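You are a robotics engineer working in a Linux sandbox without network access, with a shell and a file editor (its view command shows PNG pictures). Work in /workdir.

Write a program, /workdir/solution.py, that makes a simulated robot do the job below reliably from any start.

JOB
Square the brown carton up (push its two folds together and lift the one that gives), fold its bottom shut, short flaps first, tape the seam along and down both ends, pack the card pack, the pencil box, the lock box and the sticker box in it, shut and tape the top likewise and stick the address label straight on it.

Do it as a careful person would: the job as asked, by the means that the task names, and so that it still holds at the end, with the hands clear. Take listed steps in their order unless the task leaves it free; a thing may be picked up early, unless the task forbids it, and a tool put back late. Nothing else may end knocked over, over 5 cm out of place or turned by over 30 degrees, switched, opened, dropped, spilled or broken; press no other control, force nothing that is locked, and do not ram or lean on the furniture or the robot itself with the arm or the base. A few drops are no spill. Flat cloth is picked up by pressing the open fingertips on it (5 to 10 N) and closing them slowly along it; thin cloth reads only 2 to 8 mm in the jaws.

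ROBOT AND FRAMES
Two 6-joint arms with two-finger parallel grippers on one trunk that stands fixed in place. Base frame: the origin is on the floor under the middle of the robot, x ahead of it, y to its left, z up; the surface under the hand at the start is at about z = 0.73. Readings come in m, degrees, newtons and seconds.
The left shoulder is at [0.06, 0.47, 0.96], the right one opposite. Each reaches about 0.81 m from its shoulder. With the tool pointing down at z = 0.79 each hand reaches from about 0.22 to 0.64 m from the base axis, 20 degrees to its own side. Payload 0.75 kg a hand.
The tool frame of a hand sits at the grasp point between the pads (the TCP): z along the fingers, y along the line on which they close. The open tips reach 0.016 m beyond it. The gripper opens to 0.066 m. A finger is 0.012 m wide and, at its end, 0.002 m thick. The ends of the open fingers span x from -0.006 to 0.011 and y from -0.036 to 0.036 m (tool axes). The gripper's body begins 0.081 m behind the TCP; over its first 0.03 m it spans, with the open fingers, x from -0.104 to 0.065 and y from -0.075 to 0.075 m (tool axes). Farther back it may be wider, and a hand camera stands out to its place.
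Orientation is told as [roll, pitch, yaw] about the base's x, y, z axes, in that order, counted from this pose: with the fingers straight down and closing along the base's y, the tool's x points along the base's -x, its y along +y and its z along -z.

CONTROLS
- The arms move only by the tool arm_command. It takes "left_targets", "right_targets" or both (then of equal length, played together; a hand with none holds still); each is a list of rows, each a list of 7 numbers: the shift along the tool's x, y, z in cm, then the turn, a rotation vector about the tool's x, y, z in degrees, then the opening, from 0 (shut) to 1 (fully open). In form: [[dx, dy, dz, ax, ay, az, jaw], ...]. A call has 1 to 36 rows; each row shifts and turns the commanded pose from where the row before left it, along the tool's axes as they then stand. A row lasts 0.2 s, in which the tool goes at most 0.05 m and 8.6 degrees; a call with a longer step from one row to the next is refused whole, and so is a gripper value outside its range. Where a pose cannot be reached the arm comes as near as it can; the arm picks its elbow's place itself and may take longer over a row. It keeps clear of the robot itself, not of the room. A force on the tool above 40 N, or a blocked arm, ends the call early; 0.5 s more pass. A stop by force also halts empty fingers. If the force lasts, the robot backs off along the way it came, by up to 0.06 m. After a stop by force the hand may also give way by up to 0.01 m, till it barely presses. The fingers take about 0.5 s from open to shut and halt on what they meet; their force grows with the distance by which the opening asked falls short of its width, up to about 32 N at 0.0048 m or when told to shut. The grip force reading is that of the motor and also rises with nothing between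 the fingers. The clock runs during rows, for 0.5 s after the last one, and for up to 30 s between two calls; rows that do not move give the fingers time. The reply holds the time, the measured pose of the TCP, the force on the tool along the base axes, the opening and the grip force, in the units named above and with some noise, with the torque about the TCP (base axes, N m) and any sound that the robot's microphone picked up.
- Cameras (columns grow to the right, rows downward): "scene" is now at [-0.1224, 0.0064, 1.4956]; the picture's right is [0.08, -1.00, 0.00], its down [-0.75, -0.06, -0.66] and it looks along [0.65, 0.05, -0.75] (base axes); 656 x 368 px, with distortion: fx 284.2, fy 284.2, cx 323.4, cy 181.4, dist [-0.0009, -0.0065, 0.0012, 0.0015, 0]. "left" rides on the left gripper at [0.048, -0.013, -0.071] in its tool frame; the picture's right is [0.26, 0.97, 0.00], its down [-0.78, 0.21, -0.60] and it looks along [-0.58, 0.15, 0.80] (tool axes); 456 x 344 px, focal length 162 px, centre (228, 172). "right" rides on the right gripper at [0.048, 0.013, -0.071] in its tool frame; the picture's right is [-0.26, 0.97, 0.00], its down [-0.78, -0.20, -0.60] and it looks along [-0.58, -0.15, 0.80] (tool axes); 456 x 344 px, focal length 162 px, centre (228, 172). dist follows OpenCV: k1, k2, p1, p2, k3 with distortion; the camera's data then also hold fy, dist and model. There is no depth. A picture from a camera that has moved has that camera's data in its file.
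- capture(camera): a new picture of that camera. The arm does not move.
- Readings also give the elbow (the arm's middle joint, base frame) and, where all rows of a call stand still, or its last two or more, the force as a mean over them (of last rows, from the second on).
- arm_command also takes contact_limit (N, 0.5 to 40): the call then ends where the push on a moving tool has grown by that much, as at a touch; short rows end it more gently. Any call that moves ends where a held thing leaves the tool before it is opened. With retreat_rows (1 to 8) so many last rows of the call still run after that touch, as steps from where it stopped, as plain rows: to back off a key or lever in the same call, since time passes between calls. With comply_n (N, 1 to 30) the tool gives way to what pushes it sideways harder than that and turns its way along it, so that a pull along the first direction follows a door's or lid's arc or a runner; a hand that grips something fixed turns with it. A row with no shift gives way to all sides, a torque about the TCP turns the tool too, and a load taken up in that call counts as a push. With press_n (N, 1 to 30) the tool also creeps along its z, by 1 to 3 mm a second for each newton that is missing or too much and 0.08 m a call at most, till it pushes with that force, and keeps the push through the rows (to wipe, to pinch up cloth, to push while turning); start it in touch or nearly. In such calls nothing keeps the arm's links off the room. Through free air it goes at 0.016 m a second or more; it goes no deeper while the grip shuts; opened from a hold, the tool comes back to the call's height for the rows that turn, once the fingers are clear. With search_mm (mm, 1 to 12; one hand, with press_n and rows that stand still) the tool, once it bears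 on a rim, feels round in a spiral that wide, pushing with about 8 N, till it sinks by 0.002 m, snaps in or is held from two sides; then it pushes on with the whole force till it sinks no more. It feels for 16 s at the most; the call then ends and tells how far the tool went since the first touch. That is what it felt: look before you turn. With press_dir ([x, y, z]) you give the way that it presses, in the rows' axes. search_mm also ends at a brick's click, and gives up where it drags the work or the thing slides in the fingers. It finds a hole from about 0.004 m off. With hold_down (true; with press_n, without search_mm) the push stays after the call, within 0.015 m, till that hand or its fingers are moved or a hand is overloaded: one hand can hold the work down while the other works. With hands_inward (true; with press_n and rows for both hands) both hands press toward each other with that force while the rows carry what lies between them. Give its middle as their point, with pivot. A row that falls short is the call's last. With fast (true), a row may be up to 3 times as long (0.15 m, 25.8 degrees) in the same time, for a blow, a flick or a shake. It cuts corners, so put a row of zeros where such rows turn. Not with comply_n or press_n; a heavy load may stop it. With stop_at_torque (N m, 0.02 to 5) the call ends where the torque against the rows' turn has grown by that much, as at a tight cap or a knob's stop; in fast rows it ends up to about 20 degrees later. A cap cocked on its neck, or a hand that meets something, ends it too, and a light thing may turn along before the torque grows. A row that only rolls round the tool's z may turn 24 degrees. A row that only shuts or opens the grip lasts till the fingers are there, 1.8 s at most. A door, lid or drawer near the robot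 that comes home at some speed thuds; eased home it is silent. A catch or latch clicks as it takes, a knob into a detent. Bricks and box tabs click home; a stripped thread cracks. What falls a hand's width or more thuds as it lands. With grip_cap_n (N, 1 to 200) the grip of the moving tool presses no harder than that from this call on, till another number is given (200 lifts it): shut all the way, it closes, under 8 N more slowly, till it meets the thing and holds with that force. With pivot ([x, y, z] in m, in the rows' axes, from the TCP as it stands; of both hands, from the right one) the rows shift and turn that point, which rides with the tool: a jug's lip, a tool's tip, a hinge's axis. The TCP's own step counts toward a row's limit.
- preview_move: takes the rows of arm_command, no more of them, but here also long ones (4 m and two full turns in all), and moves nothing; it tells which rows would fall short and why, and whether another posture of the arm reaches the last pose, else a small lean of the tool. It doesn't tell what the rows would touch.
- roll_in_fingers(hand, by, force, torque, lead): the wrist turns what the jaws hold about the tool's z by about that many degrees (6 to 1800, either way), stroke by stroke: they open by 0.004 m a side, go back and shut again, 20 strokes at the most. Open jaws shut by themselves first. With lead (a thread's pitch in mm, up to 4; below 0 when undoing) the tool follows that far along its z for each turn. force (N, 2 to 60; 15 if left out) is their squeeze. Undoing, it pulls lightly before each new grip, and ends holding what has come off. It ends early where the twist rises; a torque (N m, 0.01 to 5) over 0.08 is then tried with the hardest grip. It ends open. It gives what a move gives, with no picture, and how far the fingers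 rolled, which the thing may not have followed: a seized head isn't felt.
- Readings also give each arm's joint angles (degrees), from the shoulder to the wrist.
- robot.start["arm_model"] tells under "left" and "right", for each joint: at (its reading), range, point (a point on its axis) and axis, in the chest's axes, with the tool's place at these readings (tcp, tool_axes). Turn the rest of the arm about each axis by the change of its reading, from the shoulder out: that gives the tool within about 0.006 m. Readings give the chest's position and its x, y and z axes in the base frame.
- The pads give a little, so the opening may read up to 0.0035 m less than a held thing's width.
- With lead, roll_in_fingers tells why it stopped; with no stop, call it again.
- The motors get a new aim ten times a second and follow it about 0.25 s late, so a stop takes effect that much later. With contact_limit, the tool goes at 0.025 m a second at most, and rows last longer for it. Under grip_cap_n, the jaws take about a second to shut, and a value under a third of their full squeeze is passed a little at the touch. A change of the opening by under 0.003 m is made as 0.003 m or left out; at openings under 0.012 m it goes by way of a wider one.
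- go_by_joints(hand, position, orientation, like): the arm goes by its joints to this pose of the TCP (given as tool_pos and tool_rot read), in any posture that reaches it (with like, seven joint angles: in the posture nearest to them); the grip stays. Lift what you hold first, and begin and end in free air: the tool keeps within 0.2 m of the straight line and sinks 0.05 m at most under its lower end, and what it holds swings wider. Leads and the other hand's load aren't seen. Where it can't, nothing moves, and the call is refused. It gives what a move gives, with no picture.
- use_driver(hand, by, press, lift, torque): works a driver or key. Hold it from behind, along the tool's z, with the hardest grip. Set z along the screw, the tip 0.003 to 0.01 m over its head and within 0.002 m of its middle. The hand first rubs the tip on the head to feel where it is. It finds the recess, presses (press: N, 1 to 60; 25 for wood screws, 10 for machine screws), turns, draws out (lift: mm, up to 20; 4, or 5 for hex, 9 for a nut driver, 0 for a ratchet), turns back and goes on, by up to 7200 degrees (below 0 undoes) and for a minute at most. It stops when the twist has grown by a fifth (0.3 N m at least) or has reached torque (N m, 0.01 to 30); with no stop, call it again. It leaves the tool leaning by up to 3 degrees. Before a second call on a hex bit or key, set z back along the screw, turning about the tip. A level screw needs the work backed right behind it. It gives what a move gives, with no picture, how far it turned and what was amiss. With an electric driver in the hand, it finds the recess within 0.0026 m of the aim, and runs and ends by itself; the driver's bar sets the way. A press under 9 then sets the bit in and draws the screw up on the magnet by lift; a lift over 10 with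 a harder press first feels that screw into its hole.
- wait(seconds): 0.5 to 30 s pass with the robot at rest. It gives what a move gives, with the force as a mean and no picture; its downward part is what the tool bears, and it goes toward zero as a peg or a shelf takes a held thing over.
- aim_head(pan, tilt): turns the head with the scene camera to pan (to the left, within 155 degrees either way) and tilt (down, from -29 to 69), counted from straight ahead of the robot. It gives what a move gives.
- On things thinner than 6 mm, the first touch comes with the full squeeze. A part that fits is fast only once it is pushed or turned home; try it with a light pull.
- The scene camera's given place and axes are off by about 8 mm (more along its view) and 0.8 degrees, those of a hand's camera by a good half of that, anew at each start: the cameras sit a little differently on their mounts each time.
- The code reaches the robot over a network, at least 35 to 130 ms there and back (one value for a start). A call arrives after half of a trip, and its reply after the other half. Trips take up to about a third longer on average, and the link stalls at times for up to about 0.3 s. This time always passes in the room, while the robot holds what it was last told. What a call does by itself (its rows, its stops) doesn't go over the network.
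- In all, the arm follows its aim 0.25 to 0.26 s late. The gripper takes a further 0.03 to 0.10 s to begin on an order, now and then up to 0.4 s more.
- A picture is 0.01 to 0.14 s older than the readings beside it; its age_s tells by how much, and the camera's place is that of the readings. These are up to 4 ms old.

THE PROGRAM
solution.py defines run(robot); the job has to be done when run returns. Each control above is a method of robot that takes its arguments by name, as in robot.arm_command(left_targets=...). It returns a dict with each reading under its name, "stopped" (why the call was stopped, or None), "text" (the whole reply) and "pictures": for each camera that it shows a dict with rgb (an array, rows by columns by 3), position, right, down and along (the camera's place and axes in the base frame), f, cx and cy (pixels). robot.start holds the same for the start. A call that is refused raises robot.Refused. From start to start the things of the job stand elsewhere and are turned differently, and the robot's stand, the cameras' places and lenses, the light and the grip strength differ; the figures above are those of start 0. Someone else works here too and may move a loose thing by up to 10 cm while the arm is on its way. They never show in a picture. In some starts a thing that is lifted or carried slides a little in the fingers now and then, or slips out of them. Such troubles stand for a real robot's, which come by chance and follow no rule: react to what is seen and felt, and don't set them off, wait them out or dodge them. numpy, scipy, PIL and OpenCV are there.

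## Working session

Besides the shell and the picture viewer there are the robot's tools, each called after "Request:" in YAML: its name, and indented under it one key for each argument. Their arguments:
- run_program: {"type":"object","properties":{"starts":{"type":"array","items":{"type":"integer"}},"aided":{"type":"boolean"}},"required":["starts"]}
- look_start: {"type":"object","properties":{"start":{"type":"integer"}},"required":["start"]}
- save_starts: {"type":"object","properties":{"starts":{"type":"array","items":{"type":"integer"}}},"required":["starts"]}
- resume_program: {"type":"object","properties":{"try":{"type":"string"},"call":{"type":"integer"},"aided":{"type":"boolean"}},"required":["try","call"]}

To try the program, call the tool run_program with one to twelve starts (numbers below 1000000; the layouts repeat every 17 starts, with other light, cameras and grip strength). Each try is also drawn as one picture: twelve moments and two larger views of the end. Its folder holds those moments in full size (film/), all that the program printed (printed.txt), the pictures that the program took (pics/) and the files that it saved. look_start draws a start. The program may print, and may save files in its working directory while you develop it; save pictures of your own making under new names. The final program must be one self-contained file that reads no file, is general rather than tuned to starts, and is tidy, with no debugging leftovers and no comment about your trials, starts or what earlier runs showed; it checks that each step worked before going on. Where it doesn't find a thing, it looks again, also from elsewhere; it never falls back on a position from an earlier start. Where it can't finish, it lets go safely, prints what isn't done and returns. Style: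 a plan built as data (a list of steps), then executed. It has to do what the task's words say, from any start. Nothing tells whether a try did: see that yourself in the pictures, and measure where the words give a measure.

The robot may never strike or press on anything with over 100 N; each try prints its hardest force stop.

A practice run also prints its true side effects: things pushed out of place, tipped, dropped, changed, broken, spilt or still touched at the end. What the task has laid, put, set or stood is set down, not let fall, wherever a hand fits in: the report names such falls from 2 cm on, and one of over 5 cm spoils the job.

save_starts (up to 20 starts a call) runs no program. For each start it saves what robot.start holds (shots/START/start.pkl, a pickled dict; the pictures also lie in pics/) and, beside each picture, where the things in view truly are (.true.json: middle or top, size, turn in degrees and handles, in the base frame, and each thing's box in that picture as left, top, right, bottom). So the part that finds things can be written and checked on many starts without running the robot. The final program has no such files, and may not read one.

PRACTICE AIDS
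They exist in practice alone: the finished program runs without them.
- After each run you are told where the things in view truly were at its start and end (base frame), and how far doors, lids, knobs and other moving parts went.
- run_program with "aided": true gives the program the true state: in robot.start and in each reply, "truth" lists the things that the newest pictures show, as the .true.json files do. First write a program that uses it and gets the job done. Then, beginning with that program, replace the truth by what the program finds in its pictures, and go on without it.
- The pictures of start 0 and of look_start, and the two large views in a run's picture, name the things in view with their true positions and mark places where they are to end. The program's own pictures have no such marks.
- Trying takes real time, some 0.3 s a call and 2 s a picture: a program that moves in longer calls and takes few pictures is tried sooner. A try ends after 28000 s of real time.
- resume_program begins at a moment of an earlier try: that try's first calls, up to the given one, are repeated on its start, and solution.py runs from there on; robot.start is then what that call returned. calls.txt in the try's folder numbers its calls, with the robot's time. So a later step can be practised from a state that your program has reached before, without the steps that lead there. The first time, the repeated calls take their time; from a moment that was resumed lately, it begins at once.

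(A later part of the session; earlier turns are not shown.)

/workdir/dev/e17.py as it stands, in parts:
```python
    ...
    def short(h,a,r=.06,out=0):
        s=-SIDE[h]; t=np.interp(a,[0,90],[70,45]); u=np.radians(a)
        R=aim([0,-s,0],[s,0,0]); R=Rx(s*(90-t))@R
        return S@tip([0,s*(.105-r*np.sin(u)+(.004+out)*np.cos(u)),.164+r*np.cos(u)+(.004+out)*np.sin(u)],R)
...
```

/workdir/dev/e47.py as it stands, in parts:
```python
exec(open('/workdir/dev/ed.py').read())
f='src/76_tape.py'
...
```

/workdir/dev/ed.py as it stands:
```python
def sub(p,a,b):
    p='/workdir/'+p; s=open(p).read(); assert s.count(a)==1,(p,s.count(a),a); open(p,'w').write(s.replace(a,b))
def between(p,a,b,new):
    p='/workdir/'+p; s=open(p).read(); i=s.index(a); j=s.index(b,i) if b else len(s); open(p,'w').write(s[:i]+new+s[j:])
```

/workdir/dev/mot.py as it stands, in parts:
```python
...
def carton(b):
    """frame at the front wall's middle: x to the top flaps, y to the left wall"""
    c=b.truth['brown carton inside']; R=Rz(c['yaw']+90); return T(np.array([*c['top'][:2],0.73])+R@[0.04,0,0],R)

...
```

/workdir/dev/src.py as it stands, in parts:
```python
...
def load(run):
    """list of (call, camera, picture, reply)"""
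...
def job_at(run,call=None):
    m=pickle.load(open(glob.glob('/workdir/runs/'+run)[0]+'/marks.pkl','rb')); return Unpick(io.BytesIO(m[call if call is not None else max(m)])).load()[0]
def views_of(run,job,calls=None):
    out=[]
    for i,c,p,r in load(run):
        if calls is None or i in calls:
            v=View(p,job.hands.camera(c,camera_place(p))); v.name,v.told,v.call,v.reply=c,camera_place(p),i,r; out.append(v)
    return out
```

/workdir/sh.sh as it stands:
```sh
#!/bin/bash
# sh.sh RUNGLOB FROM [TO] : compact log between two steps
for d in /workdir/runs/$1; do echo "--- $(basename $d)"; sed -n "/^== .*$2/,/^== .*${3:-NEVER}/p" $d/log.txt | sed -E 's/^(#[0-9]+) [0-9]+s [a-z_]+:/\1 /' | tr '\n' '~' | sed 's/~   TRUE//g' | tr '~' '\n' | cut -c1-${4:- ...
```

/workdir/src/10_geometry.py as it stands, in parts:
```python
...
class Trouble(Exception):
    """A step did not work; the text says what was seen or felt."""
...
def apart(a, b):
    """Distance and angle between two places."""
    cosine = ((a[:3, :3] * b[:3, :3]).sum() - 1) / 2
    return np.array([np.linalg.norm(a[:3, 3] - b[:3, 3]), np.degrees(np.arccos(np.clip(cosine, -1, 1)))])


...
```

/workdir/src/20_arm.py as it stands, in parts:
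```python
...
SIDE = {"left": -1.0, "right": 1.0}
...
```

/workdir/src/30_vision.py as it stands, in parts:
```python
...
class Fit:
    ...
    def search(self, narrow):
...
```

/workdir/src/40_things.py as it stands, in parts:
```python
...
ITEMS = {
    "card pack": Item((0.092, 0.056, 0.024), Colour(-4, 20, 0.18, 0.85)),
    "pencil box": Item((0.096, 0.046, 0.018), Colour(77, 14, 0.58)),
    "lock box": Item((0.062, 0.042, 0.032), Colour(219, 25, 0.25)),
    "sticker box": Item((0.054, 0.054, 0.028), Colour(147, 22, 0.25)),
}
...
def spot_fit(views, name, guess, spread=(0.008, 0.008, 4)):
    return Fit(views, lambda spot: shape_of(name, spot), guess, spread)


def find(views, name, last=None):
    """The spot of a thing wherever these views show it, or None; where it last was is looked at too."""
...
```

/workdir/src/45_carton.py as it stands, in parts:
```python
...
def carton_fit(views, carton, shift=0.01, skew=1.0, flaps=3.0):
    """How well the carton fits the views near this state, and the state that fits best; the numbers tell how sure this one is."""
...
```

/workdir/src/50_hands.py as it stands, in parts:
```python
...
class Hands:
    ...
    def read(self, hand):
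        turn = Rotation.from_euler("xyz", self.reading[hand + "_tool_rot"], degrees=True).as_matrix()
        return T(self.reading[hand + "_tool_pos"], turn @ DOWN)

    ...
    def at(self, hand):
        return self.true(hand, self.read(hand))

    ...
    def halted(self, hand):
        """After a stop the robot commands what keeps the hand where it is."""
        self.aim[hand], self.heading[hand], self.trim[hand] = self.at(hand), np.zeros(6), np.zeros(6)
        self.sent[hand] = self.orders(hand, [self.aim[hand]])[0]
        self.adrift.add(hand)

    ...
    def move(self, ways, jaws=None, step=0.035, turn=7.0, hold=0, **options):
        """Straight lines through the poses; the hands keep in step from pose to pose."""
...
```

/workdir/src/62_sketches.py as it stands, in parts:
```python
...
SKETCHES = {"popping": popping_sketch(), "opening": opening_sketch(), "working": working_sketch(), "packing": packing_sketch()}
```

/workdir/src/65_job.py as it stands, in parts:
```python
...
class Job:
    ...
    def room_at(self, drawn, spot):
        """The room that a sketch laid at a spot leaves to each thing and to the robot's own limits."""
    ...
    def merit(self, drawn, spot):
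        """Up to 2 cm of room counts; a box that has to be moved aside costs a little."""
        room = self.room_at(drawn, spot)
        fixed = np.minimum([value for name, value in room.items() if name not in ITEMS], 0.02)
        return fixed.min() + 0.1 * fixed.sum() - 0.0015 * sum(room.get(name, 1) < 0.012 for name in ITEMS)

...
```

```bash
cd /workdir && sed -n '/^def slide_flat/,/^def stand_up/p' src/72_erect.py;  ./sh.sh 149_start156 'bring the flat' NEVER 150 | head -48
```

```text
def slide_flat(job):
    """Draws the flat carton under the fingertips to where both hands can get at its folds."""
    hands = job.hands
    if job.carton:
        if find([hands.view(name) for name in ("scene", *SIDE)], "flat", job.carton.spot) is None:
            return
        job.carton = None
        del hands.room["carton"]
    least = lambda spot: min(value for name, value in job.room_at(SKETCHES["popping"], spot).items() if name not in ITEMS)
    for _ in range(5):
        flat, goal = job.look_for("flat", *SIDE), job.chosen["popping"]
        if least(flat) > min(0.008, least(goal) - 0.004):
            job.chosen["popping"] = flat
            return
        turning = abs(goal[2] - flat[2]) > 6
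        way = [mix(on_table(flat), on_table(goal if turning else [*goal[:2], flat[2]]), share) for share in np.linspace(0, 1, 7)]
        push = lambda grip, k: 3 * unit((way[-1] @ grip - way[0] @ grip)[:3, 3]) * (k > 0) - 8 * Z
        aims = lambda hand, grip: [pressing(hand, place @ grip, push(grip, k)) for k, place in enumerate(way)]
        grips = {}
        for hand in SIDE if turning else ["right"]:
            ys = {"left": (0.06, 0.02, 0.085), "right": (-0.17, -0.2) if turning else (-0.09, -0.13, -0.17)}[hand]
            options = [tip([x, y, 0.011], Rz(turn) @ DOWN) for y in ys for x in (0, -0.08, 0.08) for turn in END[hand] * np.arange(0, -181, -45)
                       if y < 0.07 or abs(turn) == 90]
            room = lambda grip: hands.clearance(hand, [raised(way[0] @ grip, 0.035), *(raised(aim, 0.03) for aim in aims(hand, grip))], 1, ["flat"])
            reach = lambda grip: 0.008 + 0.004 * min(hands.spare(hand, aim) for aim in aims(hand, grip))
            grips[hand] = max(options, key=lambda grip: min(0.03, room(grip), reach(grip)))
        hands.travel({hand: raised(way[0] @ grip, 0.035) for hand, grip in grips.items()}, {hand: 1 for hand in grips})
        hands.move({hand: aims(hand, grip) for hand, grip in grips.items()}, step=0.01, turn=3, jolts=1)
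        hands.move({hand: raised(way[-1] @ grip, 0.05) for hand, grip in grips.items()}, step=0.02)
        job.note("flat", spot_of(way[-1]))
        hands.rest()
    raise Trouble("the flat carton would not slide into reach")


def squeezing(flat, angle, roll, leans, force):
    """The aims for a squeeze. The left arm is wound up by 14 N at most; beyond that the right one pushes it back.

    Until the carton gives, the left fingertips stay down on the table, whatever the force.
    """
    (left, left_push), (right, right_push) = opening(flat, angle, roll, leans, force).values()
    aim = pressing("left", left, left_push * min(1, 14 / max(force, 1)), TIP_CORNER)
    give = (aim - pressing("left", left, left_push, TIP_CORNER))[:3, 3] @ flat[:3, 1] * flat[:3, 1]
    lift = max(0, app(aim - left, TIP_CORNER)[2]) * (angle <= 35)
    return {"left": raised(aim, -lift), "right": pressing("right", shifted(right, give), right_push, TIP_CORNER)}


def square_up(job):
    """Pushes the folds together, lifts the right one, and bends the creases on past square so that they stay open."""
    hands, end = job.hands, on_table(job.chosen["opening"])
    spot, gape = (job.carton.spot, job.carton.skew + 90) if job.carton else (job.spots["flat"], 0)
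    if gape > 50:
        return
    flat, levels = on_table(spot) @ T(-FOLD_GAP * Y), {hand: 0.0 for hand in SIDE}
    posture = lambda angle, force: np.array([angle, 0, *FOLD_LEANS.values(), force])
    folds = opening(on_table(spot), gape, 0, FOLD_LEANS.values(), 0)
    beside = lambda z: {hand: shifted(pose, flat[:3, :3] @ [0, END[hand] * FOLD_GAP, z]) for hand, (pose, _) in folds.items()}
    span = lambda: np.linalg.norm(np.subtract(*(app(hands.at(hand), TIP_CORNER) for hand in SIDE)))

    def squeeze(start, stage, count):
        stages = [start + (stage - start) * share for share in shares(count)]
        places = [mix(flat, end, np.interp(angle, (35, 70), (0, 1)) if start[0] < 70 else 1) for angle, *_ in stages]
        aims = [squeezing(place, angle, roll, leans, force) for place, (angle, roll, *leans, force) in zip(places, stages)]
        hands.move({hand: [raised(aim[hand], levels[hand]) for aim in aims] for hand in SIDE}, step=0.008, turn=4, jolts=1)
        return stage

    def feel_table():
        for z in np.arange(0.003, -0.008, -0.002):
            hands.move({"left": beside(-0.005)["left"], "right": beside(z)["right"]}, step=0.004, jolts=1)
            levels.update({hand: hands.tips(hand)[2] - app(pose, 0.016 * Z)[2] - 0.0005 for hand, pose in beside(0).items()})
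            if levels["right"] > z + 0.0015:
                break
        if max(levels.values()) > 0.007:
            raise Trouble("a finger has come down on the carton")

    def close_in():
        """Just over the table, the left hand pushes the carton up against the right one."""
        hands.move({hand: raised(pose, levels[hand] + 0.001 * (hand == "left")) for hand, pose in beside(0).items()})
        aim = shifted(squeezing(flat, gape, 0, FOLD_LEANS.values(), 8)["left"], -0.004 * flat[:3, 1])
        hands.move({"left": raised(aim, app(hands.aim["left"] - aim, TIP_CORNER)[2])}, step=0.008, turn=4, jolts=1)
        return posture(gape, 8)

    def pop(stage):
        stage = squeeze(stage, posture(5, 12), 3)
        shut = span()
        for push in (posture(16, 17), np.r_[OPENING[0, :4], 18], np.r_[OPENING[0, :4], 22]):
            stage = squeeze(stage, push, 4)
            if span() < 0.325:
                raise Trouble("the fingers have slipped off the folds")
            if span() < shut - 0.007 and stage[0] > 30:
                return stage
        squeeze(stage, posture(3, 3), 6)
        raise Trouble("the carton would not give")

    hands.travel(beside(0.04), {hand: 0.7 for hand in SIDE})
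    if not gape and spot_fit([hands.view("scene")], "flat", spot, (0.003, 0.003, 1)).score < 0.45:
        raise Trouble("the carton is not where it was")
    job.note("flat", None)
    job.note_carton(Carton(spot, gape - 88, OPEN, ON_FLAPS, True))
    job.maybe = [job.carton._replace(skew=skew) for skew in (-75, -60, -45, -25)]
    hands.move(beside(0.008), step=0.012)
    hands.settle(*SIDE)
    if not gape:
        feel_table()
    stage = close_in() if gape else pop(close_in())
    for next_stage in OPENING[int(gape > 35):]:
        stage = squeeze(stage, next_stage, 1 + int(abs(next_stage[0] - stage[0]) / 6))
    resting = opening(end, 62, 0, (50, 0), 0)
    hands.move({"left": [shifted(resting["left"][0], end[:3, :3] @ [0, 0.015, 0.004])], "right": resting["right"][0]}, step=0.01)
    hands.move({"left": raised(hands.aim["left"], 0.05), "right": shifted(resting["right"][0], [0, -0.03, 0.04])}, step=0.02)
    job.note_carton(spot=job.chosen["opening"], skew=LYING_SKEW)
    hands.rest()
    if not job.see_carton(*SIDE, skew=8) or job.carton.skew < -40:
        raise Trouble("the carton has not stayed open")


def hoisting(tube, standing, aslant):
    """The right hand's way: in under the lying carton's upper flap, up with it, down on the other flaps, and away."""
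    pinch, end = place_of(tube) @ roof_pinch(tube.skew, 30, aslant), place_of(standing) @ roof_pinch(LYING_SKEW, 0, aslant)
    before = shifted(raised(pinch, -0.024), on_table(tube.spot)[:3, :3] @ [-0.03, 0, 0])
    lift = [T([*mix(pinch, end, along)[:2, 3], height], Rz(aside) @ mix(pinch, end, turned)[:3, :3]) for along, height, turned, aside in LIFT]
    return [raised(before, 0.06), before, pinch, *lift, end, backed(end, 0.06)]


def stand_up(job):
--- 149_start156
== 81 [3] bring the flat carton into reach
== 84 [4] square the carton up
#85 travel l 398,-17,787 e -2,-2,-0 F -6,8,2 g 45.8 | r 275,-411,787 e -1,0,-1 F 2,1,2 g 46.1 | 
#87 move l 400,-18,759 e 0,-3,3 F -0,0,2 g 45.8 | r 276,-412,755 e -1,-0,-1 F -2,1,3 g 46.1 | 
#88 settle l 398,-15,753 e -2,0,-3 F -1,-0,2 g 45.8 | 
#89 settle l 399,-15,753 e -1,-0,-3 F 3,-4,-2 g 45.8 | 
#90 move l 401,-16,749 e 1,-1,6 F -5,8,8 g 46.4 | r 277,-412,750 e 1,-1,-1 F -3,1,3 g 46.1 | 
#91 move l 401,-16,749 e 1,-1,6 F -7,8,7 g 46.4 | r 278,-413,748 e 2,-1,-1 F -1,-0,2 g 46.1 | 
#92 move l 401,-16,749 e 1,-1,6 F -5,7,7 g 46.1 | r 279,-414,748 e 3,-2,0 F -5,-5,14 g 46.7 | 
#93 move l 401,-16,749 e 1,-1,6 F -5,6,7 g 46.1 | r 280,-414,748 e 3,-3,2 F -7,-8,26 g 47.0 | 
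#94 move l 400,-16,749 e 0,-0,-0 F 3,-4,-2 g 45.8 | r 279,-414,748 e 3,-2,0 F -2,-4,7 g 46.4 | 
#95 move l 380,-51,750 e 13,7,1 F -6,14,3 g 45.8 | 
#96 move l 380,-49,749 e 23,14,1 F 4,5,2 g 45.8 | r 281,-413,750 e 3,-9,-2 F -2,-11,-4 g 46.1 | 
#97 move l 385,-44,749 e 33,23,2 F 8,6,5 g 45.8 | r 281,-402,778 e -1,-14,-4 F -7,-17,-2 g 45.8 | 
#98 move l 357,-68,750 e 1,-1,-0 F 7,-9,-0 g 45.8 | r 293,-360,832 e 1,-1,-0 F -0,-0,-4 g 46.1 | 
Trouble in the step 'square the carton up': the fingers have slipped off the folds at trouble LW=2
#100 move l 357,-69,751 e 1,-1,1 F 2,-1,-1 g 45.8 | r 293,-359,833 e 0,0,0 F 0,-0,-4 g 46.1 | 
#101 move l 361,-55,804 e -2,-0,-5 F 6,-9,-3 g 45.8 | r 289,-373,891 e 1,-1,1 F -1,1,-4 g 46.1 | 
#102 travel l 350,361,995 e 3,0,1 F 4,-1,1 g 45.8 | 
#103 travel r 347,-361,993 e 0,-0,-0 F -4,-1,-2 g 46.1 |  recovered LW=2
   OWN at 348,-187,-11 skew -89 flaps 2,-5,4,0 0.122 True
== 107 [3] bring the flat carton into reach
#114 travel l 347,363,994 e 0,2,1 F -0,1,-1 g 45.8 | r 349,-360,995 e 2,1,1 F -1,-0,-0 g 46.1 | 
#118 travel r 325,-274,792 e -2,-1,0 F 0,0,2 g 66.1 | 
#119 move r 345,-232,758 e 7,-4,6 F -7,-10,20 g 64.1 | 
#120 move r 342,-228,804 e -1,0,-3 F -0,-1,-3 g 66.1 | 
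#121 travel r 347,-361,994 e 0,-1,0 F 5,2,2 g 66.1 | 
== 124 [4] square the carton up
#125 travel l 397,-12,788 e -0,0,1 F -6,8,1 g 45.8 | r 307,-418,786 e -1,-0,-2 F 2,-0,2 g 46.1 | 
#127 move l 398,-15,758 e 1,-2,3 F -1,1,2 g 45.8 | r 308,-419,755 e -1,-1,-2 F -1,1,4 g 46.1 | 
#128 settle l 395,-11,752 e -3,2,-4 F -4,4,2 g 45.8 | 
#129 settle l 397,-14,752 e 0,-1,-3 F 5,-7,-3 g 45.8 | 
#130 move l 398,-14,749 e 1,-1,6 F -8,11,9 g 46.4 | r 308,-419,749 e -0,-1,-2 F -3,1,4 g 46.1 | 
#131 move l 398,-14,749 e 1,-1,6 F -8,12,9 g 46.4 | r 309,-420,748 e 1,-1,-1 F -2,0,4 g 46.1 | 
#132 move l 398,-14,749 e 1,-1,6 F -8,11,8 g 46.4 | r 311,-420,747 e 2,-2,0 F -4,-2,11 g 46.4 | 
#133 move l 398,-14,749 e 1,-1,6 F -6,11,8 g 46.4 | r 311,-420,747 e 3,-2,2 F -6,-5,21 g 46.7 | 
#134 move l 398,-14,749 e 1,-1,-0 F 2,-3,-3 g 45.8 | r 311,-420,747 e 2,-2,0 F -1,-3,5 g 46.7 | 
#135 move l 379,-54,754 e 9,2,6 F -6,12,4 g 45.8 | 
#136 move l 379,-52,755 e 19,8,7 F 1,7,4 g 45.8 | r 311,-417,750 e 3,-9,-2 F -0,-9,-5 g 46.1 | 
#137 move l 386,-49,756 e 31,16,8 F -3,16,7 g 45.8 | r 311,-407,777 e 1,-15,-4 F 0,-14,-5 g 46.1 | 
#138 move l 390,-48,760 e 31,16,11 F 7,5,9 g 46.1 | r 319,-383,828 e 2,-20,-3 F -5,-20,-1 g 45.8 | 
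#139 move l 390,-48,760 e 26,12,11 F -0,9,6 g 45.8 | r 314,-382,828 e -1,-4,-2 F 4,-2,-3 g 46.1 | 
   STOP stopped in row 29 (right hand): the arm was blocked (hand on something outside); the commanded pose is now the
#141 move l 390,15,764 e 7,1,6 F 2,-1,2 g 45.8 | r 422,-224,888 e -2,-1,-1 F -6,-4,-1 g 46.1 | 
#142 move l 382,10,785 e -1,0,-5 F 4,-4,-4 g 45.8 | r 413,-186,897 e -3,-0,0 F -6,-4,-0 g 46.1 | 
#143 move l 385,-3,830 e 0,1,-3 F 4,-3,-3 g 45.8 | r 403,-141,893 e -3,-0,0 F -5,-6,-0 g 46.1 | 
#144 move l 385,14,772 e 0,-2,1 F -3,3,3 g 45.8 | r 412,-167,888 e -2,-0,-3 F 6,6,-2 g 46.1 | 
```

```bash
cd /workdir; sed -n '/    def call(/,/    def settle/p' src/50_hands.py | sed -n '1,200p' | grep -v '^$' | cut -c1-200 | sed -n '1,18p;/def anchor/,$p'; ./sh.sh 149_start145 'take the tape gun' 'tape the bottom' 260 | tail -14
```

```text
    def call(self, control, **arguments):
        reply = getattr(self.robot, control)(**arguments)
        if "left_tool_pos" in reply:
            self.reading = reply
        self.heard += " " + str(reply.get("heard", ""))
        return reply
    # pictures
    def camera(self, name, told, error=None, offsets=None):
        """Where a camera truly is when it is told to be there."""
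        error = self.camera_error[name] if error is None else error
        if name == "scene":
            return nudged(told, error)
        return self.true(name, told @ inv(self.mount[name]), offsets) @ nudged(self.mount[name], error)
    def view(self, name):
        picture = self.call("capture", camera=name)["pictures"][name]
        view = View(picture, self.camera(name, camera_place(picture)))
        view.name, view.told = name, camera_place(picture)
        return view
    def anchor(self, hand):
        """Makes sure that the robot's commanded pose is the one on record; for a hand in free air."""
        angles = Rotation.from_matrix(self.sent[hand][:3, :3] @ DOWN).as_euler("xyz", degrees=True)
        with suppress(self.robot.Refused):
            self.call("go_by_joints", hand=hand, position=self.sent[hand][:3, 3].tolist(), orientation=angles.tolist(),
                      like=self.reading[hand + "_joint angles"])
            self.adrift.discard(hand)
    def halted(self, hand):
        """After a stop the robot commands what keeps the hand where it is."""
        self.aim[hand], self.heading[hand], self.trim[hand] = self.at(hand), np.zeros(6), np.zeros(6)
        self.sent[hand] = self.orders(hand, [self.aim[hand]])[0]
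        self.adrift.add(hand)
    def orders(self, hand, poses):
        """The poses to command so that the hand truly follows these."""
        before, heading, load, out = joints_for(hand, self.aim[hand])[0], self.heading[hand], self.load[hand], []
        for pose in poses:
            joints, spare = joints_for(hand, pose)
            if spare < -6 or np.abs(joints - before).max() > 200:
                raise Trouble(f"the {hand} arm cannot reach {pose[:3, 3].round(3)} that way")
            heading = np.clip(heading + (joints - before) / 0.3, -1, 1)
            bearing = (JOINT_GIVE + JOINT_FLEX) * joint_torques(hand, joints, load.weight * Z, load.middle)
            bearing += JOINT_SAG * joint_torques(hand, joints, Z, -0.1 * Z)
            extra = JOINT_LAG * heading + bearing + self.trim[hand] - self.offsets[hand]
            out.append(pose_at(hand, joints + extra))
            before = joints
        self.heading[hand] = heading
        return out
    def play(self, paths, jaws=None, jolts=0, **options):
        """Runs one pose a row for each hand; a jaw is one value or one a row. False if more force stops came than the jolts allowed."""
        count = max(map(len, paths.values()))
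        padded = lambda values: list(values) + [values[-1]] * (count - len(values))
        jaws = {hand: padded(np.atleast_1d((jaws or {}).get(hand, self.jaw[hand]))) for hand in paths}
        orders = {hand: self.orders(hand, padded(poses)) for hand, poses in paths.items()}
        done = 0
        while done < count:
            rows, last, source = {hand: [] for hand in paths}, dict(self.sent), []
            for k in range(done, count):
                parts = max(rows_between(last[hand], orders[hand][k], 0.049, 8.5) for hand in paths)
                if source and len(source) + parts > 36:
                    break
                for hand in paths:
                    start = last[hand]
                    for share in shares(parts):
                        pose = mix(start, orders[hand][k], share)
                        change, last[hand] = inv(last[hand]) @ pose, pose
                        rows[hand].append([*map(float, change[:3, 3] * 100), *map(float, rotv(change[:3, :3])), float(jaws[hand][k])])
                source += [k] * parts
            reply = self.call("arm_command", **{hand + "_targets": rows[hand] for hand in paths}, **options)
            self.sent, done = last, source[-1] + 1
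            self.jaw.update({hand: jaws[hand][done - 1] for hand in paths})
            short = [key.split()[0] for key in reply if "out of reach" in key]
            for hand in paths if reply["stopped"] or short else ():
                self.halted(hand)
            if short:
                raise Trouble(f"the {short[0]} arm fell short of its aim")
            jolts -= bool(reply["stopped"]) and "held thing left" not in reply["stopped"]
            if jolts < 0:
                return False
            for hand in paths:
                if reply["stopped"] and hand in reply["stopped"].split(":")[0] and self.load[hand].weight:
                    self.load[hand] = NO_LOAD
                    raise Slipped(f"what the {hand} hand carried has slipped out of its fingers")
            if reply["stopped"]:
                done = source[int(reply["stopped"].split("row ")[1].split()[0].strip(":")) - 1]
        self.aim.update({hand: poses[-1] for hand, poses in paths.items()})
        return True
    def move(self, ways, jaws=None, step=0.035, turn=7.0, hold=0, **options):
        """Straight lines through the poses; the hands keep in step from pose to pose."""
        ways = {hand: [way] if isinstance(way, np.ndarray) else list(way) for hand, way in ways.items()}
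        paths = {hand: [self.aim[hand]] for hand in ways}
        for k in range(max(map(len, ways.values()))):
            goals = {hand: way[min(k, len(way) - 1)] for hand, way in ways.items()}
            count = max(rows_between(paths[hand][-1], goal, step, turn) for hand, goal in goals.items())
            for hand, goal in goals.items():
                start = paths[hand][-1]
                paths[hand] += [mix(start, goal, share) for share in shares(count)]
        if not self.play({hand: path[1:] + path[-1:] * hold for hand, path in paths.items()}, jaws, **options):
            raise Trouble("a move was stopped by a force")
    def grip(self, jaws, force=200):
        rows = 3 if force > 30 else 6
        self.play({hand: [self.aim[hand]] * rows for hand in jaws}, jaws, grip_cap_n=force)
    def settle(self, *hands, within=0.002):
   STOP stopped in row 3 (right hand): the held thing left the tool; the commanded pose is now the measured one
#158 grip r 375,-608,836 e -1,-0,-1 F 1,-1,2 g 66.1 | 
#159 move r 369,-604,825 e -4,2,-4 F 1,-2,2 g 66.1 | 
#162 travel r 346,-359,991 e -1,1,-2 F -0,0,-3 g 66.1 | 
#166 travel r 367,-638,831 e -0,0,-1 F -0,0,2 g 66.1 | 
#168 move r 367,-637,798 e -2,1,-1 F -2,1,2 g 66.1 | 
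#169 settle r 371,-638,798 e 1,0,-1 F -2,2,1 g 66.1 | 
#170 move r 371,-636,754 e 1,2,0 F -3,2,3 g 66.1 | 
#171 grip r 372,-639,753 e 2,-1,-1 F -2,1,3 g 22.0 | 
#172 move r 371,-638,796 e 1,0,-3 F 2,-4,-8 g 22.0 | 
#173 grip r 371,-638,796 e 1,1,-3 F 4,-2,-7 g 22.0 | 
#174 move r 370,-637,831 e 0,1,-2 F -0,0,-9 g 22.0 |   BBF=85 FBF=83 FTF=3 LBF=90 LW=87 |roller -313,-423,-59 t 27 gz -10,55 H -42,-19,-9 -2,-50,1 M 0.05
   OWN at 378,-101,54 skew -1 flaps 90,90,90,90
== 175 [9] tape the bottom
```

```bash
cd /workdir && python3 - <<'E'
import pickle,numpy as np,glob
L=[x for x in pickle.load(open('runs/149_start145/log.pkl','rb'))]
n=0
for name,k,r in L:
    if name not in('joints','start'): n+=1
    if 152<=n<=176 and 'left_tool_pos' in r: print(n,name,[x for x in k if 'targets' in x or x=='hand'],np.round(np.array(r['left_tool_pos'])*1000),r['left_ft_force'],(r.get('stopped') or '')[:200])
print('--- other one-handed stops while the other hand pressed')
for f in sorted(glob.glob('runs/1[2-4]*/log.pkl')):
    L=[x for x in pickle.load(open(f,'rb')) if 'left_tool_pos' in x[2]]
    for i in range(1,len(L)-3):
        name,k,r=L[i]
        if name=='start': continue
        hs=[h for h in('left','right') if h+'_targets' in k or k.get('hand')==h]
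        if len(hs)!=1: continue
        o='left' if hs[0]=='right' else 'right'
        F=lambda j:round(float(np.linalg.norm(L[j][2][o+'_ft_force'])))
        if (r.get('stopped') or name=='joints' or any('out of reach' in x for x in r)) and F(i-1)>14: print(f.split('/')[1],i,name,hs,[F(j) for j in range(i-1,i+3)],(r.get('stopped') or '')[:70])
E
sed -n '/    def settle/,/    def rest/p' src/50_hands.py | grep -n "def travel" -A32 | cut -c1-190; grep -n "def hold_down" -A12 src/*.py | cut -d- -f3- | cut -c1-200
```

```text
152 arm_command ['right_targets'] [358. -72. 924.] [2.8, -2.1, 25.1] 
153 arm_command ['right_targets'] [358. -72. 924.] [3.3, -1.8, 25.6] 
154 arm_command ['right_targets'] [358. -72. 924.] [3.4, -1.8, 24.4] 
155 arm_command ['right_targets'] [358. -72. 924.] [2.9, -2.2, 25.6] 
156 arm_command ['right_targets'] [358. -72. 924.] [3.1, -2.8, 25.2] 
157 arm_command ['right_targets'] [358. -72. 927.] [-1.9, 2.4, 3.7] stopped in row 3 (right hand): the held thing left the tool; the commanded pose is now the measured one
158 arm_command ['right_targets'] [358. -72. 927.] [-2.3, 2.4, 4.1] 
159 arm_command ['right_targets'] [358. -72. 928.] [-2.0, 3.2, 3.1] 
162 arm_command ['right_targets'] [358. -73. 929.] [-0.9, 1.8, 3.7] 
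163 go_by_joints ['hand'] [358. -73. 929.] [-2.0, 1.6, 3.5] 
166 arm_command ['right_targets'] [358. -73. 930.] [-1.2, 2.0, 4.2] 
168 arm_command ['right_targets'] [358. -73. 930.] [-1.2, 0.9, 3.8] 
169 arm_command ['right_targets'] [358. -73. 930.] [-1.5, 1.3, 5.0] 
170 arm_command ['right_targets'] [358. -73. 930.] [-0.7, 1.3, 4.2] 
171 arm_command ['right_targets'] [358. -73. 931.] [-1.3, 0.9, 4.3] 
172 arm_command ['right_targets'] [358. -73. 930.] [-0.7, 1.8, 2.9] 
173 arm_command ['right_targets'] [358. -73. 931.] [-0.6, 1.5, 4.6] 
174 arm_command ['right_targets'] [358. -73. 931.] [-0.6, 1.2, 4.4] 
176 arm_command ['right_targets'] [358. -73. 931.] [-1.0, 1.5, 4.5] 
--- other one-handed stops while the other hand pressed
128_start69 295 arm_command ['right'] [23, 5, 3, 4] stopped in row 13 (right hand): the held thing left the tool; the comm
135_start91 122 arm_command ['right'] [28, 7, 6, 6] stopped in row 2 (right hand): the held thing left the tool; the comma
149_start145 114 arm_command ['right'] [26, 5, 5, 5] stopped in row 3 (right hand): the held thing left the tool; the comma
82:    def travel(self, goals, jaws=None, ignore=()):
83-        """Takes the hands through free air to their goals, together where their ways keep apart."""
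84-        jaws = jaws or {}
85-        wide = {hand: max(self.jaw[hand], jaws.get(hand, 0)) for hand in goals}
86-        for hand in goals:
87-            self.trim[hand] = np.zeros(6)
88-        batches = [{hand: None} for hand in goals]
89-        if len(goals) == 2:
90-            paths = {hand: self.route(hand, goal, wide[hand], ignore, goals[OTHER[hand]]) for hand, goal in goals.items()}
91-            pairs = [[path[min(k, len(path) - 1)] for path in paths.values()] for k in range(max(map(len, paths.values())))]
92-            if all(cdist(*map(self.points, paths, pair)).min() > 0.05 for pair in pairs):
93-                batches = [paths]
94-        for batch in batches:
95-            paths = {hand: path or self.route(hand, goals[hand], wide[hand], ignore) for hand, path in batch.items()}
96-            if not self.play(paths, jaws):
97-                raise Trouble("a hand met something on its way")
98-        for hand in goals:
99-            if hand in self.adrift or apart(self.at(hand), self.aim[hand])[0] > 0.02:
100-                self.anchor(hand)
101-
102-    def look_at(self, hand, point, normal):
103-        """Takes a hand's camera to where it has the squarest view of a point on a face."""
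104-        sights = []
105-        for yaw, pitch, far, column in itertools.product(range(-160, 180, 20), (-30, -15, 0, 15, 30), (0.2, 0.26), (-0.7, -0.35, 0, 0.35, 0.7)):
106-            turn = Rz(yaw) @ Ry(-pitch) @ DOWN @ self.mount[hand][:3, :3]
107-            ray = turn @ unit([column, -0.45, 1])
108-            sights.append((ray @ normal + 0.1 * abs(column), T(point - far * ray, turn) @ inv(self.mount[hand])))
109-        for slant, pose in sorted(sights, key=lambda sight: sight[0]):
110-            if slant < -0.25 and self.spare(hand, pose) > 8 and self.clearance(hand, [pose], other=self.aim[OTHER[hand]]) > 0.03:
111-                with suppress(Trouble):
112-                    return self.travel({hand: pose}, {hand: 0})
113-
114-    def rest(self, *hands):
src/74_fold.py:52:def hold_down(job, x, y):
    """Lays the left hand's finger on this place of the shut flaps, and presses there."""
    hands, place = job.hands, place_of(job.carton)
    hands.move({"left": [raised(hands.at("left"), 0.024), holding(place, x, y, 0.02), holding(place, x, y)]}, {"left": AJAR}, step=0.012)
    hands.move({"left": pressing("left", holding(place, x, y), -HOLD_DOWN * Z)}, step=0.01)


def turn_by_short_flaps(job, goal):
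    """Squares the carton and takes it to a spot, with a hand on each short flap."""
    start = job.carton
    pinch_flaps(job, 1, 3)
    upright = np.array(start.flaps) * [1, 0, 1, 0]
    states = [start._replace(skew=start.skew * (1 - share), flaps=start.flaps + (upright - start.flaps) * share) for share in shares(4)]
```

```bash
cd /workdir && python3 - <<'E'
exec(open('/workdir/dev/ed.py').read())
p='src/50_hands.py'
sub(p,'''            if short:
                raise Trouble(f"the {short[0]} arm fell short of its aim")
''','''            for hand in set(SIDE) - set(paths) if reply["stopped"] else ():
                self.push_again(hand, overloaded=hand in reply["stopped"].split(":")[0])
            if short:
                raise Trouble(f"the {short[0]} arm fell short of its aim")
''')
sub(p,'''    def orders(self, hand, poses):''','''    def push_again(self, hand, overloaded):
        """A stop also ends the push of the hand that stood still."""
        aim = self.aim[hand]
        if apart(self.at(hand), aim)[0] > 0.012:
            self.halted(hand)
            if not overloaded:
                self.move({hand: aim}, step=0.01)

    def orders(self, hand, poses):''')
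E
cat > dev/t63.py <<'E'
import glob,re,sys,numpy as np
for d in sorted(sum((glob.glob('runs/'+g) for g in sys.argv[1:]),[]),key=lambda d:int(d.split('start')[1])%17):
    try: txt=open(d+'/log.txt').read()
    except OSError: continue
    for m in re.finditer(r'== \d+ \[4\] square the carton up\n(.*?)\n==',txt,re.S):
        b=m.group(1); S=re.findall(r'squeeze:move l (\S+) e (\S+) F (\S+) g \S+ \| r (\S+) e (\S+) F (\S+)',b)
        if len(S)<3: continue
        v=lambda s:np.array(s.split(','),float)
        sp=[np.linalg.norm(v(s[0])[:2]-v(s[3])[:2]) for s in S[:3]]; dd=v(S[0][0])-v(S[0][3])
        tr=re.search(r"Trouble[^:]*: (.{0,30})",b)
        bad=tr or 'blocked' in b
        if bad or int(d.split('start')[1])%17 in (3,) or '-v' in sys.argv:
            print(d[5:].replace('_start',' '),'L',int(d.split('start')[1])%17,'yaw %.0f'%np.degrees(np.arctan2(-dd[0],dd[1])),'r',S[0][3],'lz',[s[0].split(',')[2] for s in S[:3]],'dspan',np.round(np.array(sp[1:])-sp[0]),'F',S[1][5],S[2][5],tr.group(1) if tr else 'BLOCKED' if bad else '')
E
python3 dev/t63.py '13[5-9]*' '14*' | cut -c1-170; echo; python3 dev/t63.py '149*' -v | cut -c1-170; grep -n "def opening" -B6 -A16 src/60_holds.py | cut -d- -f2- | cut -c1-200; grep -n '"popping"' src/62_sketches.py src/65_job.py | cut -c1-260
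```

```text
135 88 L 3 yaw -15 r 284,-413,751 lz ['750', '750', '750'] dspan [ -4. -26.] F -5,-17,-3 -10,-26,10 
144 105 L 3 yaw -15 r 284,-413,751 lz ['748', '748', '748'] dspan [ -4. -72.] F -6,-21,-2 -1,0,-4 the fingers have slipped off t
144 105 L 3 yaw -10 r 314,-417,750 lz ['748', '748', '748'] dspan [ -5. -28.] F -2,-20,-2 -10,-25,12 
149 156 L 3 yaw -15 r 281,-413,750 lz ['749', '749', '750'] dspan [ -4. -78.] F -7,-17,-2 -0,-0,-4 the fingers have slipped off t
149 156 L 3 yaw -11 r 311,-417,750 lz ['755', '756', '760'] dspan [ -6. -29.] F 0,-14,-5 -5,-20,-1 BLOCKED

149 153 L 0 yaw -1 r 329,-341,752 lz ['749', '749', '750'] dspan [ -5. -29.] F 0,-19,-3 -3,-22,8 
149 154 L 1 yaw 14 r 497,-412,748 lz ['748', '748', '749'] dspan [ -4. -25.] F 9,-16,-2 5,-18,6 
149 156 L 3 yaw -15 r 281,-413,750 lz ['749', '749', '750'] dspan [ -4. -78.] F -7,-17,-2 -0,-0,-4 the fingers have slipped off t
149 156 L 3 yaw -11 r 311,-417,750 lz ['755', '756', '760'] dspan [ -6. -29.] F 0,-14,-5 -5,-20,-1 BLOCKED
149 141 L 5 yaw 1 r 359,-442,748 lz ['749', '748', '749'] dspan [ -3. -25.] F 4,-16,-2 -5,-20,6 
149 144 L 8 yaw 2 r 434,-396,751 lz ['749', '749', '749'] dspan [ -3. -28.] F 0,-18,-1 -3,-22,10 
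149 145 L 9 yaw 3 r 361,-369,751 lz ['748', '748', '749'] dspan [ -4. -27.] F 2,-20,-2 -3,-22,9 
149 147 L 11 yaw 2 r 349,-269,751 lz ['747', '748', '748'] dspan [ -3. -25.] F -1,-19,-2 -2,-22,9 
149 148 L 12 yaw 1 r 299,-379,750 lz ['749', '749', '749'] dspan [ -5. -27.] F 2,-20,-2 -4,-24,9 
149 149 L 13 yaw 12 r 411,-377,749 lz ['746', '746', '747'] dspan [ -4. -26.] F 6,-14,-2 3,-18,7 
149 150 L 14 yaw 0 r 415,-375,752 lz ['750', '750', '750'] dspan [ -4. -28.] F 2,-15,-3 -2,-17,6 
149 151 L 15 yaw -5 r 352,-428,751 lz ['745', '744', '745'] dspan [ -4. -27.] F 0,-18,-3 -7,-24,10 
149 152 L 16 yaw -10 r 370,-385,750 lz ['748', '748', '748'] dspan [ -4. -29.] F -3,-19,-2 -7,-23,10 
def fold_touch(flat, hand, y, z, lean):
    """Both fingertips against one fold of the flat carton. With their heels on the table, the lean sets how high they meet it."""
    heel = 0.015 * np.sin(np.radians(lean)) + (hand == "left") * np.interp(lean, (17, 27), (0, 0.005))
    return flat @ tip([0, y, max(z, heel)], Rz(-90 * END[hand]) @ Ry(-lean) @ DOWN, TIP_CORNER)


16:def opening(flat, angle, roll, leans, force):
    """Both hands pushing on the folds while the carton opens to this angle, rolled over its right lower crease."""
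    crease = np.array([-HALF_LONG, BOARD])
    left = crease + (2 * HALF_LONG + BOARD) * Rz(roll)[:2, 0] - [0, 0.002 - roll * 0.0003]
    right = crease + (2 * HALF_WIDE + BOARD) * Rz(180 - angle + roll)[:2, 0] - [0, 0.006 - roll * 0.0003]
    push = flat[:3, :3] @ [0, *unit(left - right) * force]
    pushes = -push * [1, 1, 0] - (0.15 * force + np.interp(angle, (16, 35), (2.5, 0))) * Z, push
    return {hand: (fold_touch(flat, hand, *point, lean), push) for hand, point, lean, push in zip(SIDE, (left, right), leans, pushes)}


def roof_pinch(skew, pitch=30, aslant=25):
    """The right hand on the upper bottom flap of the lying carton, in the carton's place; the flap bends with the pitch."""
    hinge = (HALF_WIDE + BOARD / 2) * Rz(skew)[:, 0] + [0, -0.005, LONG_HINGE]
    return T(hinge, Ry(pitch)) @ T((FLAP - 0.012) * Z, Ry(90) @ Rz(aslant) @ pointing(X, -Z))


def flap_pinch(place, flap, angle, skew=0.0, slack=0.0, firm=0.0):
src/62_sketches.py:68:SKETCHES = {"popping": popping_sketch(), "opening": opening_sketch(), "working": working_sketch(), "packing": packing_sketch()}
src/65_job.py:131:            places.append((mix(on_table(self.spots["flat"]), on_table(self.chosen["popping"]), 0.5), sketch([], [box_points(FLAT_MIDDLE, FLAT_SIZE)], None)))
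```

```bash
cd /workdir && sed -n '/    def room_at/,/^def keep/p' src/65_job.py | head -48 | cut -c1-220; sed -n '/^def popping_sketch/,/^def opening_sketch/p' src/62_sketches.py | cut -c1-200;  python3 dev/t63.py '14[45]*' -v | awk '{print $4,$6,$8}' | uniq | tr '\n' ';'; sed -n '/^def stand_up/,$p' src/72_erect.py | cut -c1-200;  ./sh.sh 149_start156 'square the' NEVER 150 | sed -n '48,56p'
```

```text
    def room_at(self, drawn, spot):
        """The room that a sketch laid at a spot leaves to each thing and to the robot's own limits."""
        place = on_table(spot)
        points = app(place, drawn.points)
        room = {name: min(box_distance(points, *box).min() for box in self.hands.room[name]) for name in self.spots if name != "flat"}
        room["reach"] = 0.003 * min(self.hands.spare(hand, place @ pose) for hand, pose in drawn.poses)
        room["robot"] = min(off_the_robot(hand_points(place @ pose, 1)) for _, pose in drawn.poses) + 0.012
        room["table"] = self.on_top(app(place, drawn.feet))
        return room

    def merit(self, drawn, spot):
        """Up to 2 cm of room counts; a box that has to be moved aside costs a little."""
        room = self.room_at(drawn, spot)
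        fixed = np.minimum([value for name, value in room.items() if name not in ITEMS], 0.02)
        return fixed.min() + 0.1 * fixed.sum() - 0.0015 * sum(room.get(name, 1) < 0.012 for name in ITEMS)

    def choose(self, stage, xs, ys, turns, cost=lambda spot: 0):
        spots = map(np.array, itertools.product(xs, ys, turns))
        self.chosen[stage] = max(spots, key=lambda spot: self.merit(SKETCHES[stage], spot) - cost(spot))

    def reserved(self):
        """Points that the coming stages will take up, down at the small boxes' height."""
        coming = self.chosen if not self.carton or self.carton.lying else ("working", "packing")
        places = [(on_table(self.chosen[stage]), SKETCHES[stage]) for stage in coming]
        if "flat" in self.spots:
            places.append((mix(on_table(self.spots["flat"]), on_table(self.chosen["popping"]), 0.5), sketch([], [box_points(FLAT_MIDDLE, FLAT_SIZE)], None)))
        return np.vstack([app(place, drawn.points[drawn.points[:, 2] < 0.055]) for place, drawn in places])


def survey(job):
    """Finds all things, and tunes the arms and cameras to them."""
    hands = job.hands
    hands.call("aim_head", pan=-6, tilt=50)
    hands.rest()
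    views = [hands.view("scene")]
    for stations in zip(*SURVEY.values()):
        hands.travel({hand: pose_at(hand, joints) for hand, joints in zip(SIDE, stations)})
        views += [hands.view(hand) for hand in SIDE]
    spots = {name: spot for name in THINGS for spot in [find(views[:1], name)] if spot is not None}
    spots = tune(hands, views, spots)
    job.table = find_table(views[0])
    spots.update(feeder=find(views[:1], "feeder"), leaflet=find_leaflet(views[0]))
    for name in THINGS:
        if spots.get(name) is None:
            spots[name] = job.look_for(name, *SIDE)
    hands.room = {"leaflet": UNSEEN["leaflet"]} if spots["leaflet"] is None else {}
    for name, spot in spots.items():
        job.note(name, spot)
def popping_sketch():
    poses = [(hand, fold_touch(T(), hand, y, z, FOLD_LEANS[hand]), 0.7) for hand, y in zip(SIDE, (0.123, -0.275)) for z in (0.002, 0.05)]
    poses.append(("left", shifted(fold_touch(T(), "left", 0.08, 0.012, FOLD_LEANS["left"]), -0.02 * X), 0.7))
    return sketch(poses, [box_points(FLAT_MIDDLE, FLAT_SIZE)], rectangle(FLAT_MIDDLE, (0.07, 0.36)))


def opening_sketch():
0 -2 337,-346,752;0 -0 323,-344,751;1 14 510,-401,746;1 14 495,-416,747;2 7 340,-378,751;3 -15 284,-413,751;3 -10 314,-417,750;4 1 340,-389,751;5 2 378,-440,748;6 -11 414,-342,753;7 2 359,-449,750;8 1 432,-392,753;9 2 362,-371,750;10 18 425,-314,749;11 2 346,-268,750;12 -0 302,-380,750;12 3 310,-385,751;13 11 406,-379,748;13 12 409,-380,749;14 1 404,-372,753;14 0 381,-359,752;15 -5 322,-449,750;15 -5 354,-430,749;16 -10 372,-386,751;def stand_up(job):
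    """Lifts the open carton by its upper bottom flap, which swings it upright, and stands it on its top flaps."""
    hands, tube = job.hands, job.carton
    if not tube.lying:
        return
    standing = Carton(spot_of(on_table(job.chosen["working"]) @ STANDING), LYING_SKEW, OPEN, ON_FLAPS)
    job.maybe = [tube, standing]
    spare = lambda way: min(6, *(hands.spare("right", mix(a, b, share)) for a, b in zip(way, way[1:]) for share in np.linspace(0, 1, 6)))
    above, before, pinch, *lift, end, away = max((hoisting(tube, standing, aslant) for aslant in (25, 15, 5, -5)), key=spare)
    hands.travel({"right": above}, {"right": 1})
    job.confirm_carton()
    hands.move({"right": [before, raised(pinch, -0.024)]}, step=0.012)
    hands.play({"right": [raised(pinch, z) for z in (-0.02, -0.016, -0.01, -0.005, 0, 0)]}, {"right": 0}, grip_cap_n=200)
    if not 0.001 < hands.gap("right") < 0.008:
        raise Trouble("the carton's flap is not between the fingers")
    hands.move({"right": lift}, step=0.015, turn=5)
    hands.move({"right": pressing("right", end, -3 * Z)}, step=0.005)
    hands.grip({"right": 0.6})
    hands.move({"right": away}, step=0.02)
    job.note_carton(standing)
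    hands.rest("right")
    if not job.see_carton(*SIDE, shift=0.015, skew=10):
        raise Trouble("the carton does not stand upright")
    job.maybe = []


#145 move l 387,17,756 e -0,-4,3 F -1,1,0 g 45.8 | r 426,-220,891 e -3,-1,-4 F 5,5,-1 g 46.1 | 
#146 move l 384,36,756 e -2,-2,-0 F 2,-4,-2 g 45.8 | r 439,-282,877 e -3,-2,-3 F 6,4,-1 g 46.1 | 
#147 move l 385,39,803 e -1,1,-4 F 4,-3,-4 g 45.8 | r 438,-312,916 e -4,-2,-4 F 2,0,-3 g 46.1 | 
#148 travel l 347,360,996 e -0,-0,2 F 1,-1,-3 g 45.8 | r 345,-362,994 e -2,-1,0 F 4,2,0 g 46.1 |   LW=2
   OWN at 420,-60,10 skew -30 flaps -2,-1,5,-1
== 154 [5] stand it bottom up
#155 travel r 305,-163,933 e 1,-0,-0 F 0,2,2 g 66.1 | 
Trouble in the step 'stand it bottom up': the carton is not where it was at trouble LW=2
#158 move r 305,-163,932 e -0,0,-1 F -0,1,2 g 66.1 | 
```

```bash
cd /workdir && sed -n '/^def choose_spots/,/^def /p' src/*.py | cut -c1-220; sed -n '/    def see_carton/,/^$/p' src/65_job.py | cut -c1-200; sed -n '/^def find(/,/^$/p' src/40_things.py | cut -c1-200; cat > dev/t64.py <<'E'
exec(open('/workdir/dev/src.py').read())
job=job_at('149_start156',81); print(job.spots['flat'],job.chosen)
for yaw in (-17,-12,-8,-4,0):
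    best=max(([x,y,yaw] for x in np.arange(.32,.43,.01) for y in np.arange(-.2,-.07,.01)),key=lambda s:job.merit(SKETCHES['popping'],np.array(s)))
    print(np.round(best,3),round(job.merit(SKETCHES['popping'],np.array(best)),4),{k:round(v,3) for k,v in job.room_at(SKETCHES['popping'],np.array(best)).items() if k not in ITEMS})
E
python3 dev/t64.py
```

```text
def choose_spots(job):
    """Where the flat carton is squeezed, where it opens, where it is shut and taped, and where it is packed."""
    flat = job.spots["flat"]
    job.choose("opening", np.arange(0.39, 0.47, 0.02), np.arange(-0.24, -0.07, 0.02), (-10, 0, 10), lambda spot: 0.01 * spot[1])
    job.choose("working", np.arange(0.37, 0.44, 0.01), np.arange(-0.13, -0.04, 0.015), (45, 50, 55, 60))
    job.choose("packing", np.arange(0.34, 0.43, 0.01), np.arange(-0.04, 0.05, 0.01), (-31, -24, -17))
    job.choose("popping", flat[0] + np.arange(-7, 5) * 0.015, flat[1] + np.arange(-5, 9) * 0.015, (flat[2], -20, 0),
               lambda spot: 0.03 * np.linalg.norm((spot - flat)[:2]) + 0.008 * (spot[2] != flat[2]))


def slide_flat(job):
    def see_carton(self, *cameras, **doubts):
        return self.fit_carton([self.hands.view(name) for name in ("scene", *cameras)], **doubts)

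def find(views, name, last=None):
    """The spot of a thing wherever these views show it, or None; where it last was is looked at too."""
    if name == "feeder":
        return find_feeder(views)
    if name in ITEMS:
        for some in [views] + [[view] for view in views if len(views) > 1]:
            spot = find_item(some, name)
            if spot is not None:
                return spot if len(views) == 1 else spot_fit(some, name, spot, (0.004, 0.004, 4)).values
        return None
    guesses = {"flat": flat_guesses, "gun": gun_guesses}[name](views) + ([] if last is None else [last])
    grainless = lambda spot: views[0].share(views[0].smooth, [rectangle(raised(on_table(spot) @ FLAT_MIDDLE, 0.01), FLAT_SIZE)])
    merit = lambda fit: fit.score ** 2 * np.sqrt(fit.seen) * (0.1 + grainless(fit.values) if name == "flat" else 1)
    best = max((spot_fit(views, name, guess) for guess in guesses), key=merit)
    return best.values if best.score > 0.5 and best.seen > 12 else None

[  0.361  -0.14  -17.542] {'opening': array([ 0.41, -0.1 , 10.  ]), 'working': array([ 0.37 , -0.115, 45.   ]), 'packing': array([  0.37,  -0.03, -31.  ]), 'popping': array([  0.376,  -0.14 , -17.542])}
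[  0.38  -0.13 -17.  ] 0.032 {'gun': np.float64(0.063), 'feeder': np.float64(0.024), 'leaflet': np.float64(0.09), 'reach': np.float64(0.022), 'robot': np.float64(0.029), 'table': np.float64(0.042)}
[  0.35  -0.16 -12.  ] 0.032 {'gun': np.float64(0.03), 'feeder': np.float64(0.073), 'leaflet': np.float64(0.125), 'reach': np.float64(0.023), 'robot': np.float64(0.028), 'table': np.float64(0.033)}
[ 0.33 -0.17 -8.  ] 0.032 {'gun': np.float64(0.02), 'feeder': np.float64(0.095), 'leaflet': np.float64(0.15), 'reach': np.float64(0.029), 'robot': np.float64(0.032), 'table': np.float64(0.03)}
[ 0.32 -0.17 -4.  ] 0.032 {'gun': np.float64(0.021), 'feeder': np.float64(0.109), 'leaflet': np.float64(0.167), 'reach': np.float64(0.035), 'robot': np.float64(0.047), 'table': np.float64(0.037)}
[ 0.32 -0.17  0.  ] 0.032 {'gun': np.float64(0.021), 'feeder': np.float64(0.116), 'leaflet': np.float64(0.15), 'reach': np.float64(0.038), 'robot': np.float64(0.052), 'table': np.float64(0.055)}
```

```bash
cd /workdir && cat > dev/t65.py <<'E'
exec(open('/workdir/dev/src.py').read())
import re
from multiprocessing import Pool
def one(f):
    run=f.split('/')[-2]; txt=open(f).read(); out=[run]
    for step in ('stand it bottom up',"fold the bottom's short"):
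        for n in map(int,re.findall(r'== (\d+) \[\d+\] '+step,txt)[:2]):
            job=job_at(run,n); V=views_of(run,job,range(n-6,n+1))
            V=[[v for v in V if v.name==c][-1] for c in ('scene','left','right') if any(v.name==c for v in V)]
            s=find(V,'flat',job.carton.spot)
            out.append((step[:5],len(V),round(carton_fit(V,job.carton)[0],2),None if s is None else (np.round(s,2).tolist(),round(spot_fit(V,'flat',s).score,2))))
    return out
if __name__=='__main__':
    fs=sorted(sum((glob.glob('/workdir/runs/'+g+'/log.txt') for g in sys.argv[1:]),[]))
    for r in Pool(2).map(one,fs): print(*r)
E
time python3 dev/t65.py '149*' '145*' 2>&1 | sed 's/np.float64//g' | tail -26
```

```text
145_start101 ('stand', 3, 0.84, None) ('fold ', 3, 0.73, None)
145_start109 ('stand', 3, 0.78, None) ('fold ', 3, 0.79, None)
145_start110 ('stand', 3, 0.72, None) ('fold ', 3, 0.82, None)
145_start111 ('stand', 3, 0.72, None) ('fold ', 3, 0.69, None)
145_start112 ('stand', 3, 0.68, None) ('fold ', 3, 0.67, None)
145_start113 ('stand', 3, 0.7, None) ('fold ', 3, 0.71, None)
145_start114 ('stand', 3, 0.69, None) ('fold ', 3, 0.62, None)
145_start115 ('stand', 3, 0.71, None) ('fold ', 3, 0.77, None)
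145_start116 ('stand', 3, 0.83, None) ('fold ', 3, 0.76, None)
145_start117 ('stand', 3, 0.81, None) ('fold ', 3, 0.79, None)
145_start119 ('stand', 3, 0.77, None) ('fold ', 3, 0.66, None)
145_start120 ('stand', 3, 0.77, None) ('fold ', 3, 0.77, None)
149_start141 ('stand', 3, 0.73, None) ('fold ', 3, 0.72, None)
149_start144 ('stand', 3, 0.77, None) ('fold ', 3, 0.73, None)
149_start145 ('stand', 3, 0.77, None) ('fold ', 3, 0.7, None)
149_start147 ('stand', 3, 0.69, None) ('fold ', 3, 0.7, None)
149_start148 ('stand', 3, 0.79, None) ('fold ', 3, 0.75, None)
149_start149 ('stand', 3, 0.74, None) ('fold ', 3, 0.78, None)
149_start150 ('stand', 3, 0.74, None) ('fold ', 3, 0.69, None)
149_start151 ('stand', 3, 0.76, None) ('fold ', 3, 0.72, None)
149_start152 ('stand', 3, 0.78, None) ('fold ', 3, 0.7, None)
149_start153 ('stand', 3, 0.8, None) ('fold ', 3, 0.7, None) ('fold ', 3, 0.66, None)
149_start154 ('stand', 3, 0.81, None) ('fold ', 3, 0.68, None)
149_start156 ('stand', 3, 0.45, ([0.42, -0.06, 11.07], 0.7)) ('stand', 3, 0.48, ([0.42, -0.06, 10.92], 0.68))
real	3m17.519s
user	6m19.612s
sys	0m2.794s
```

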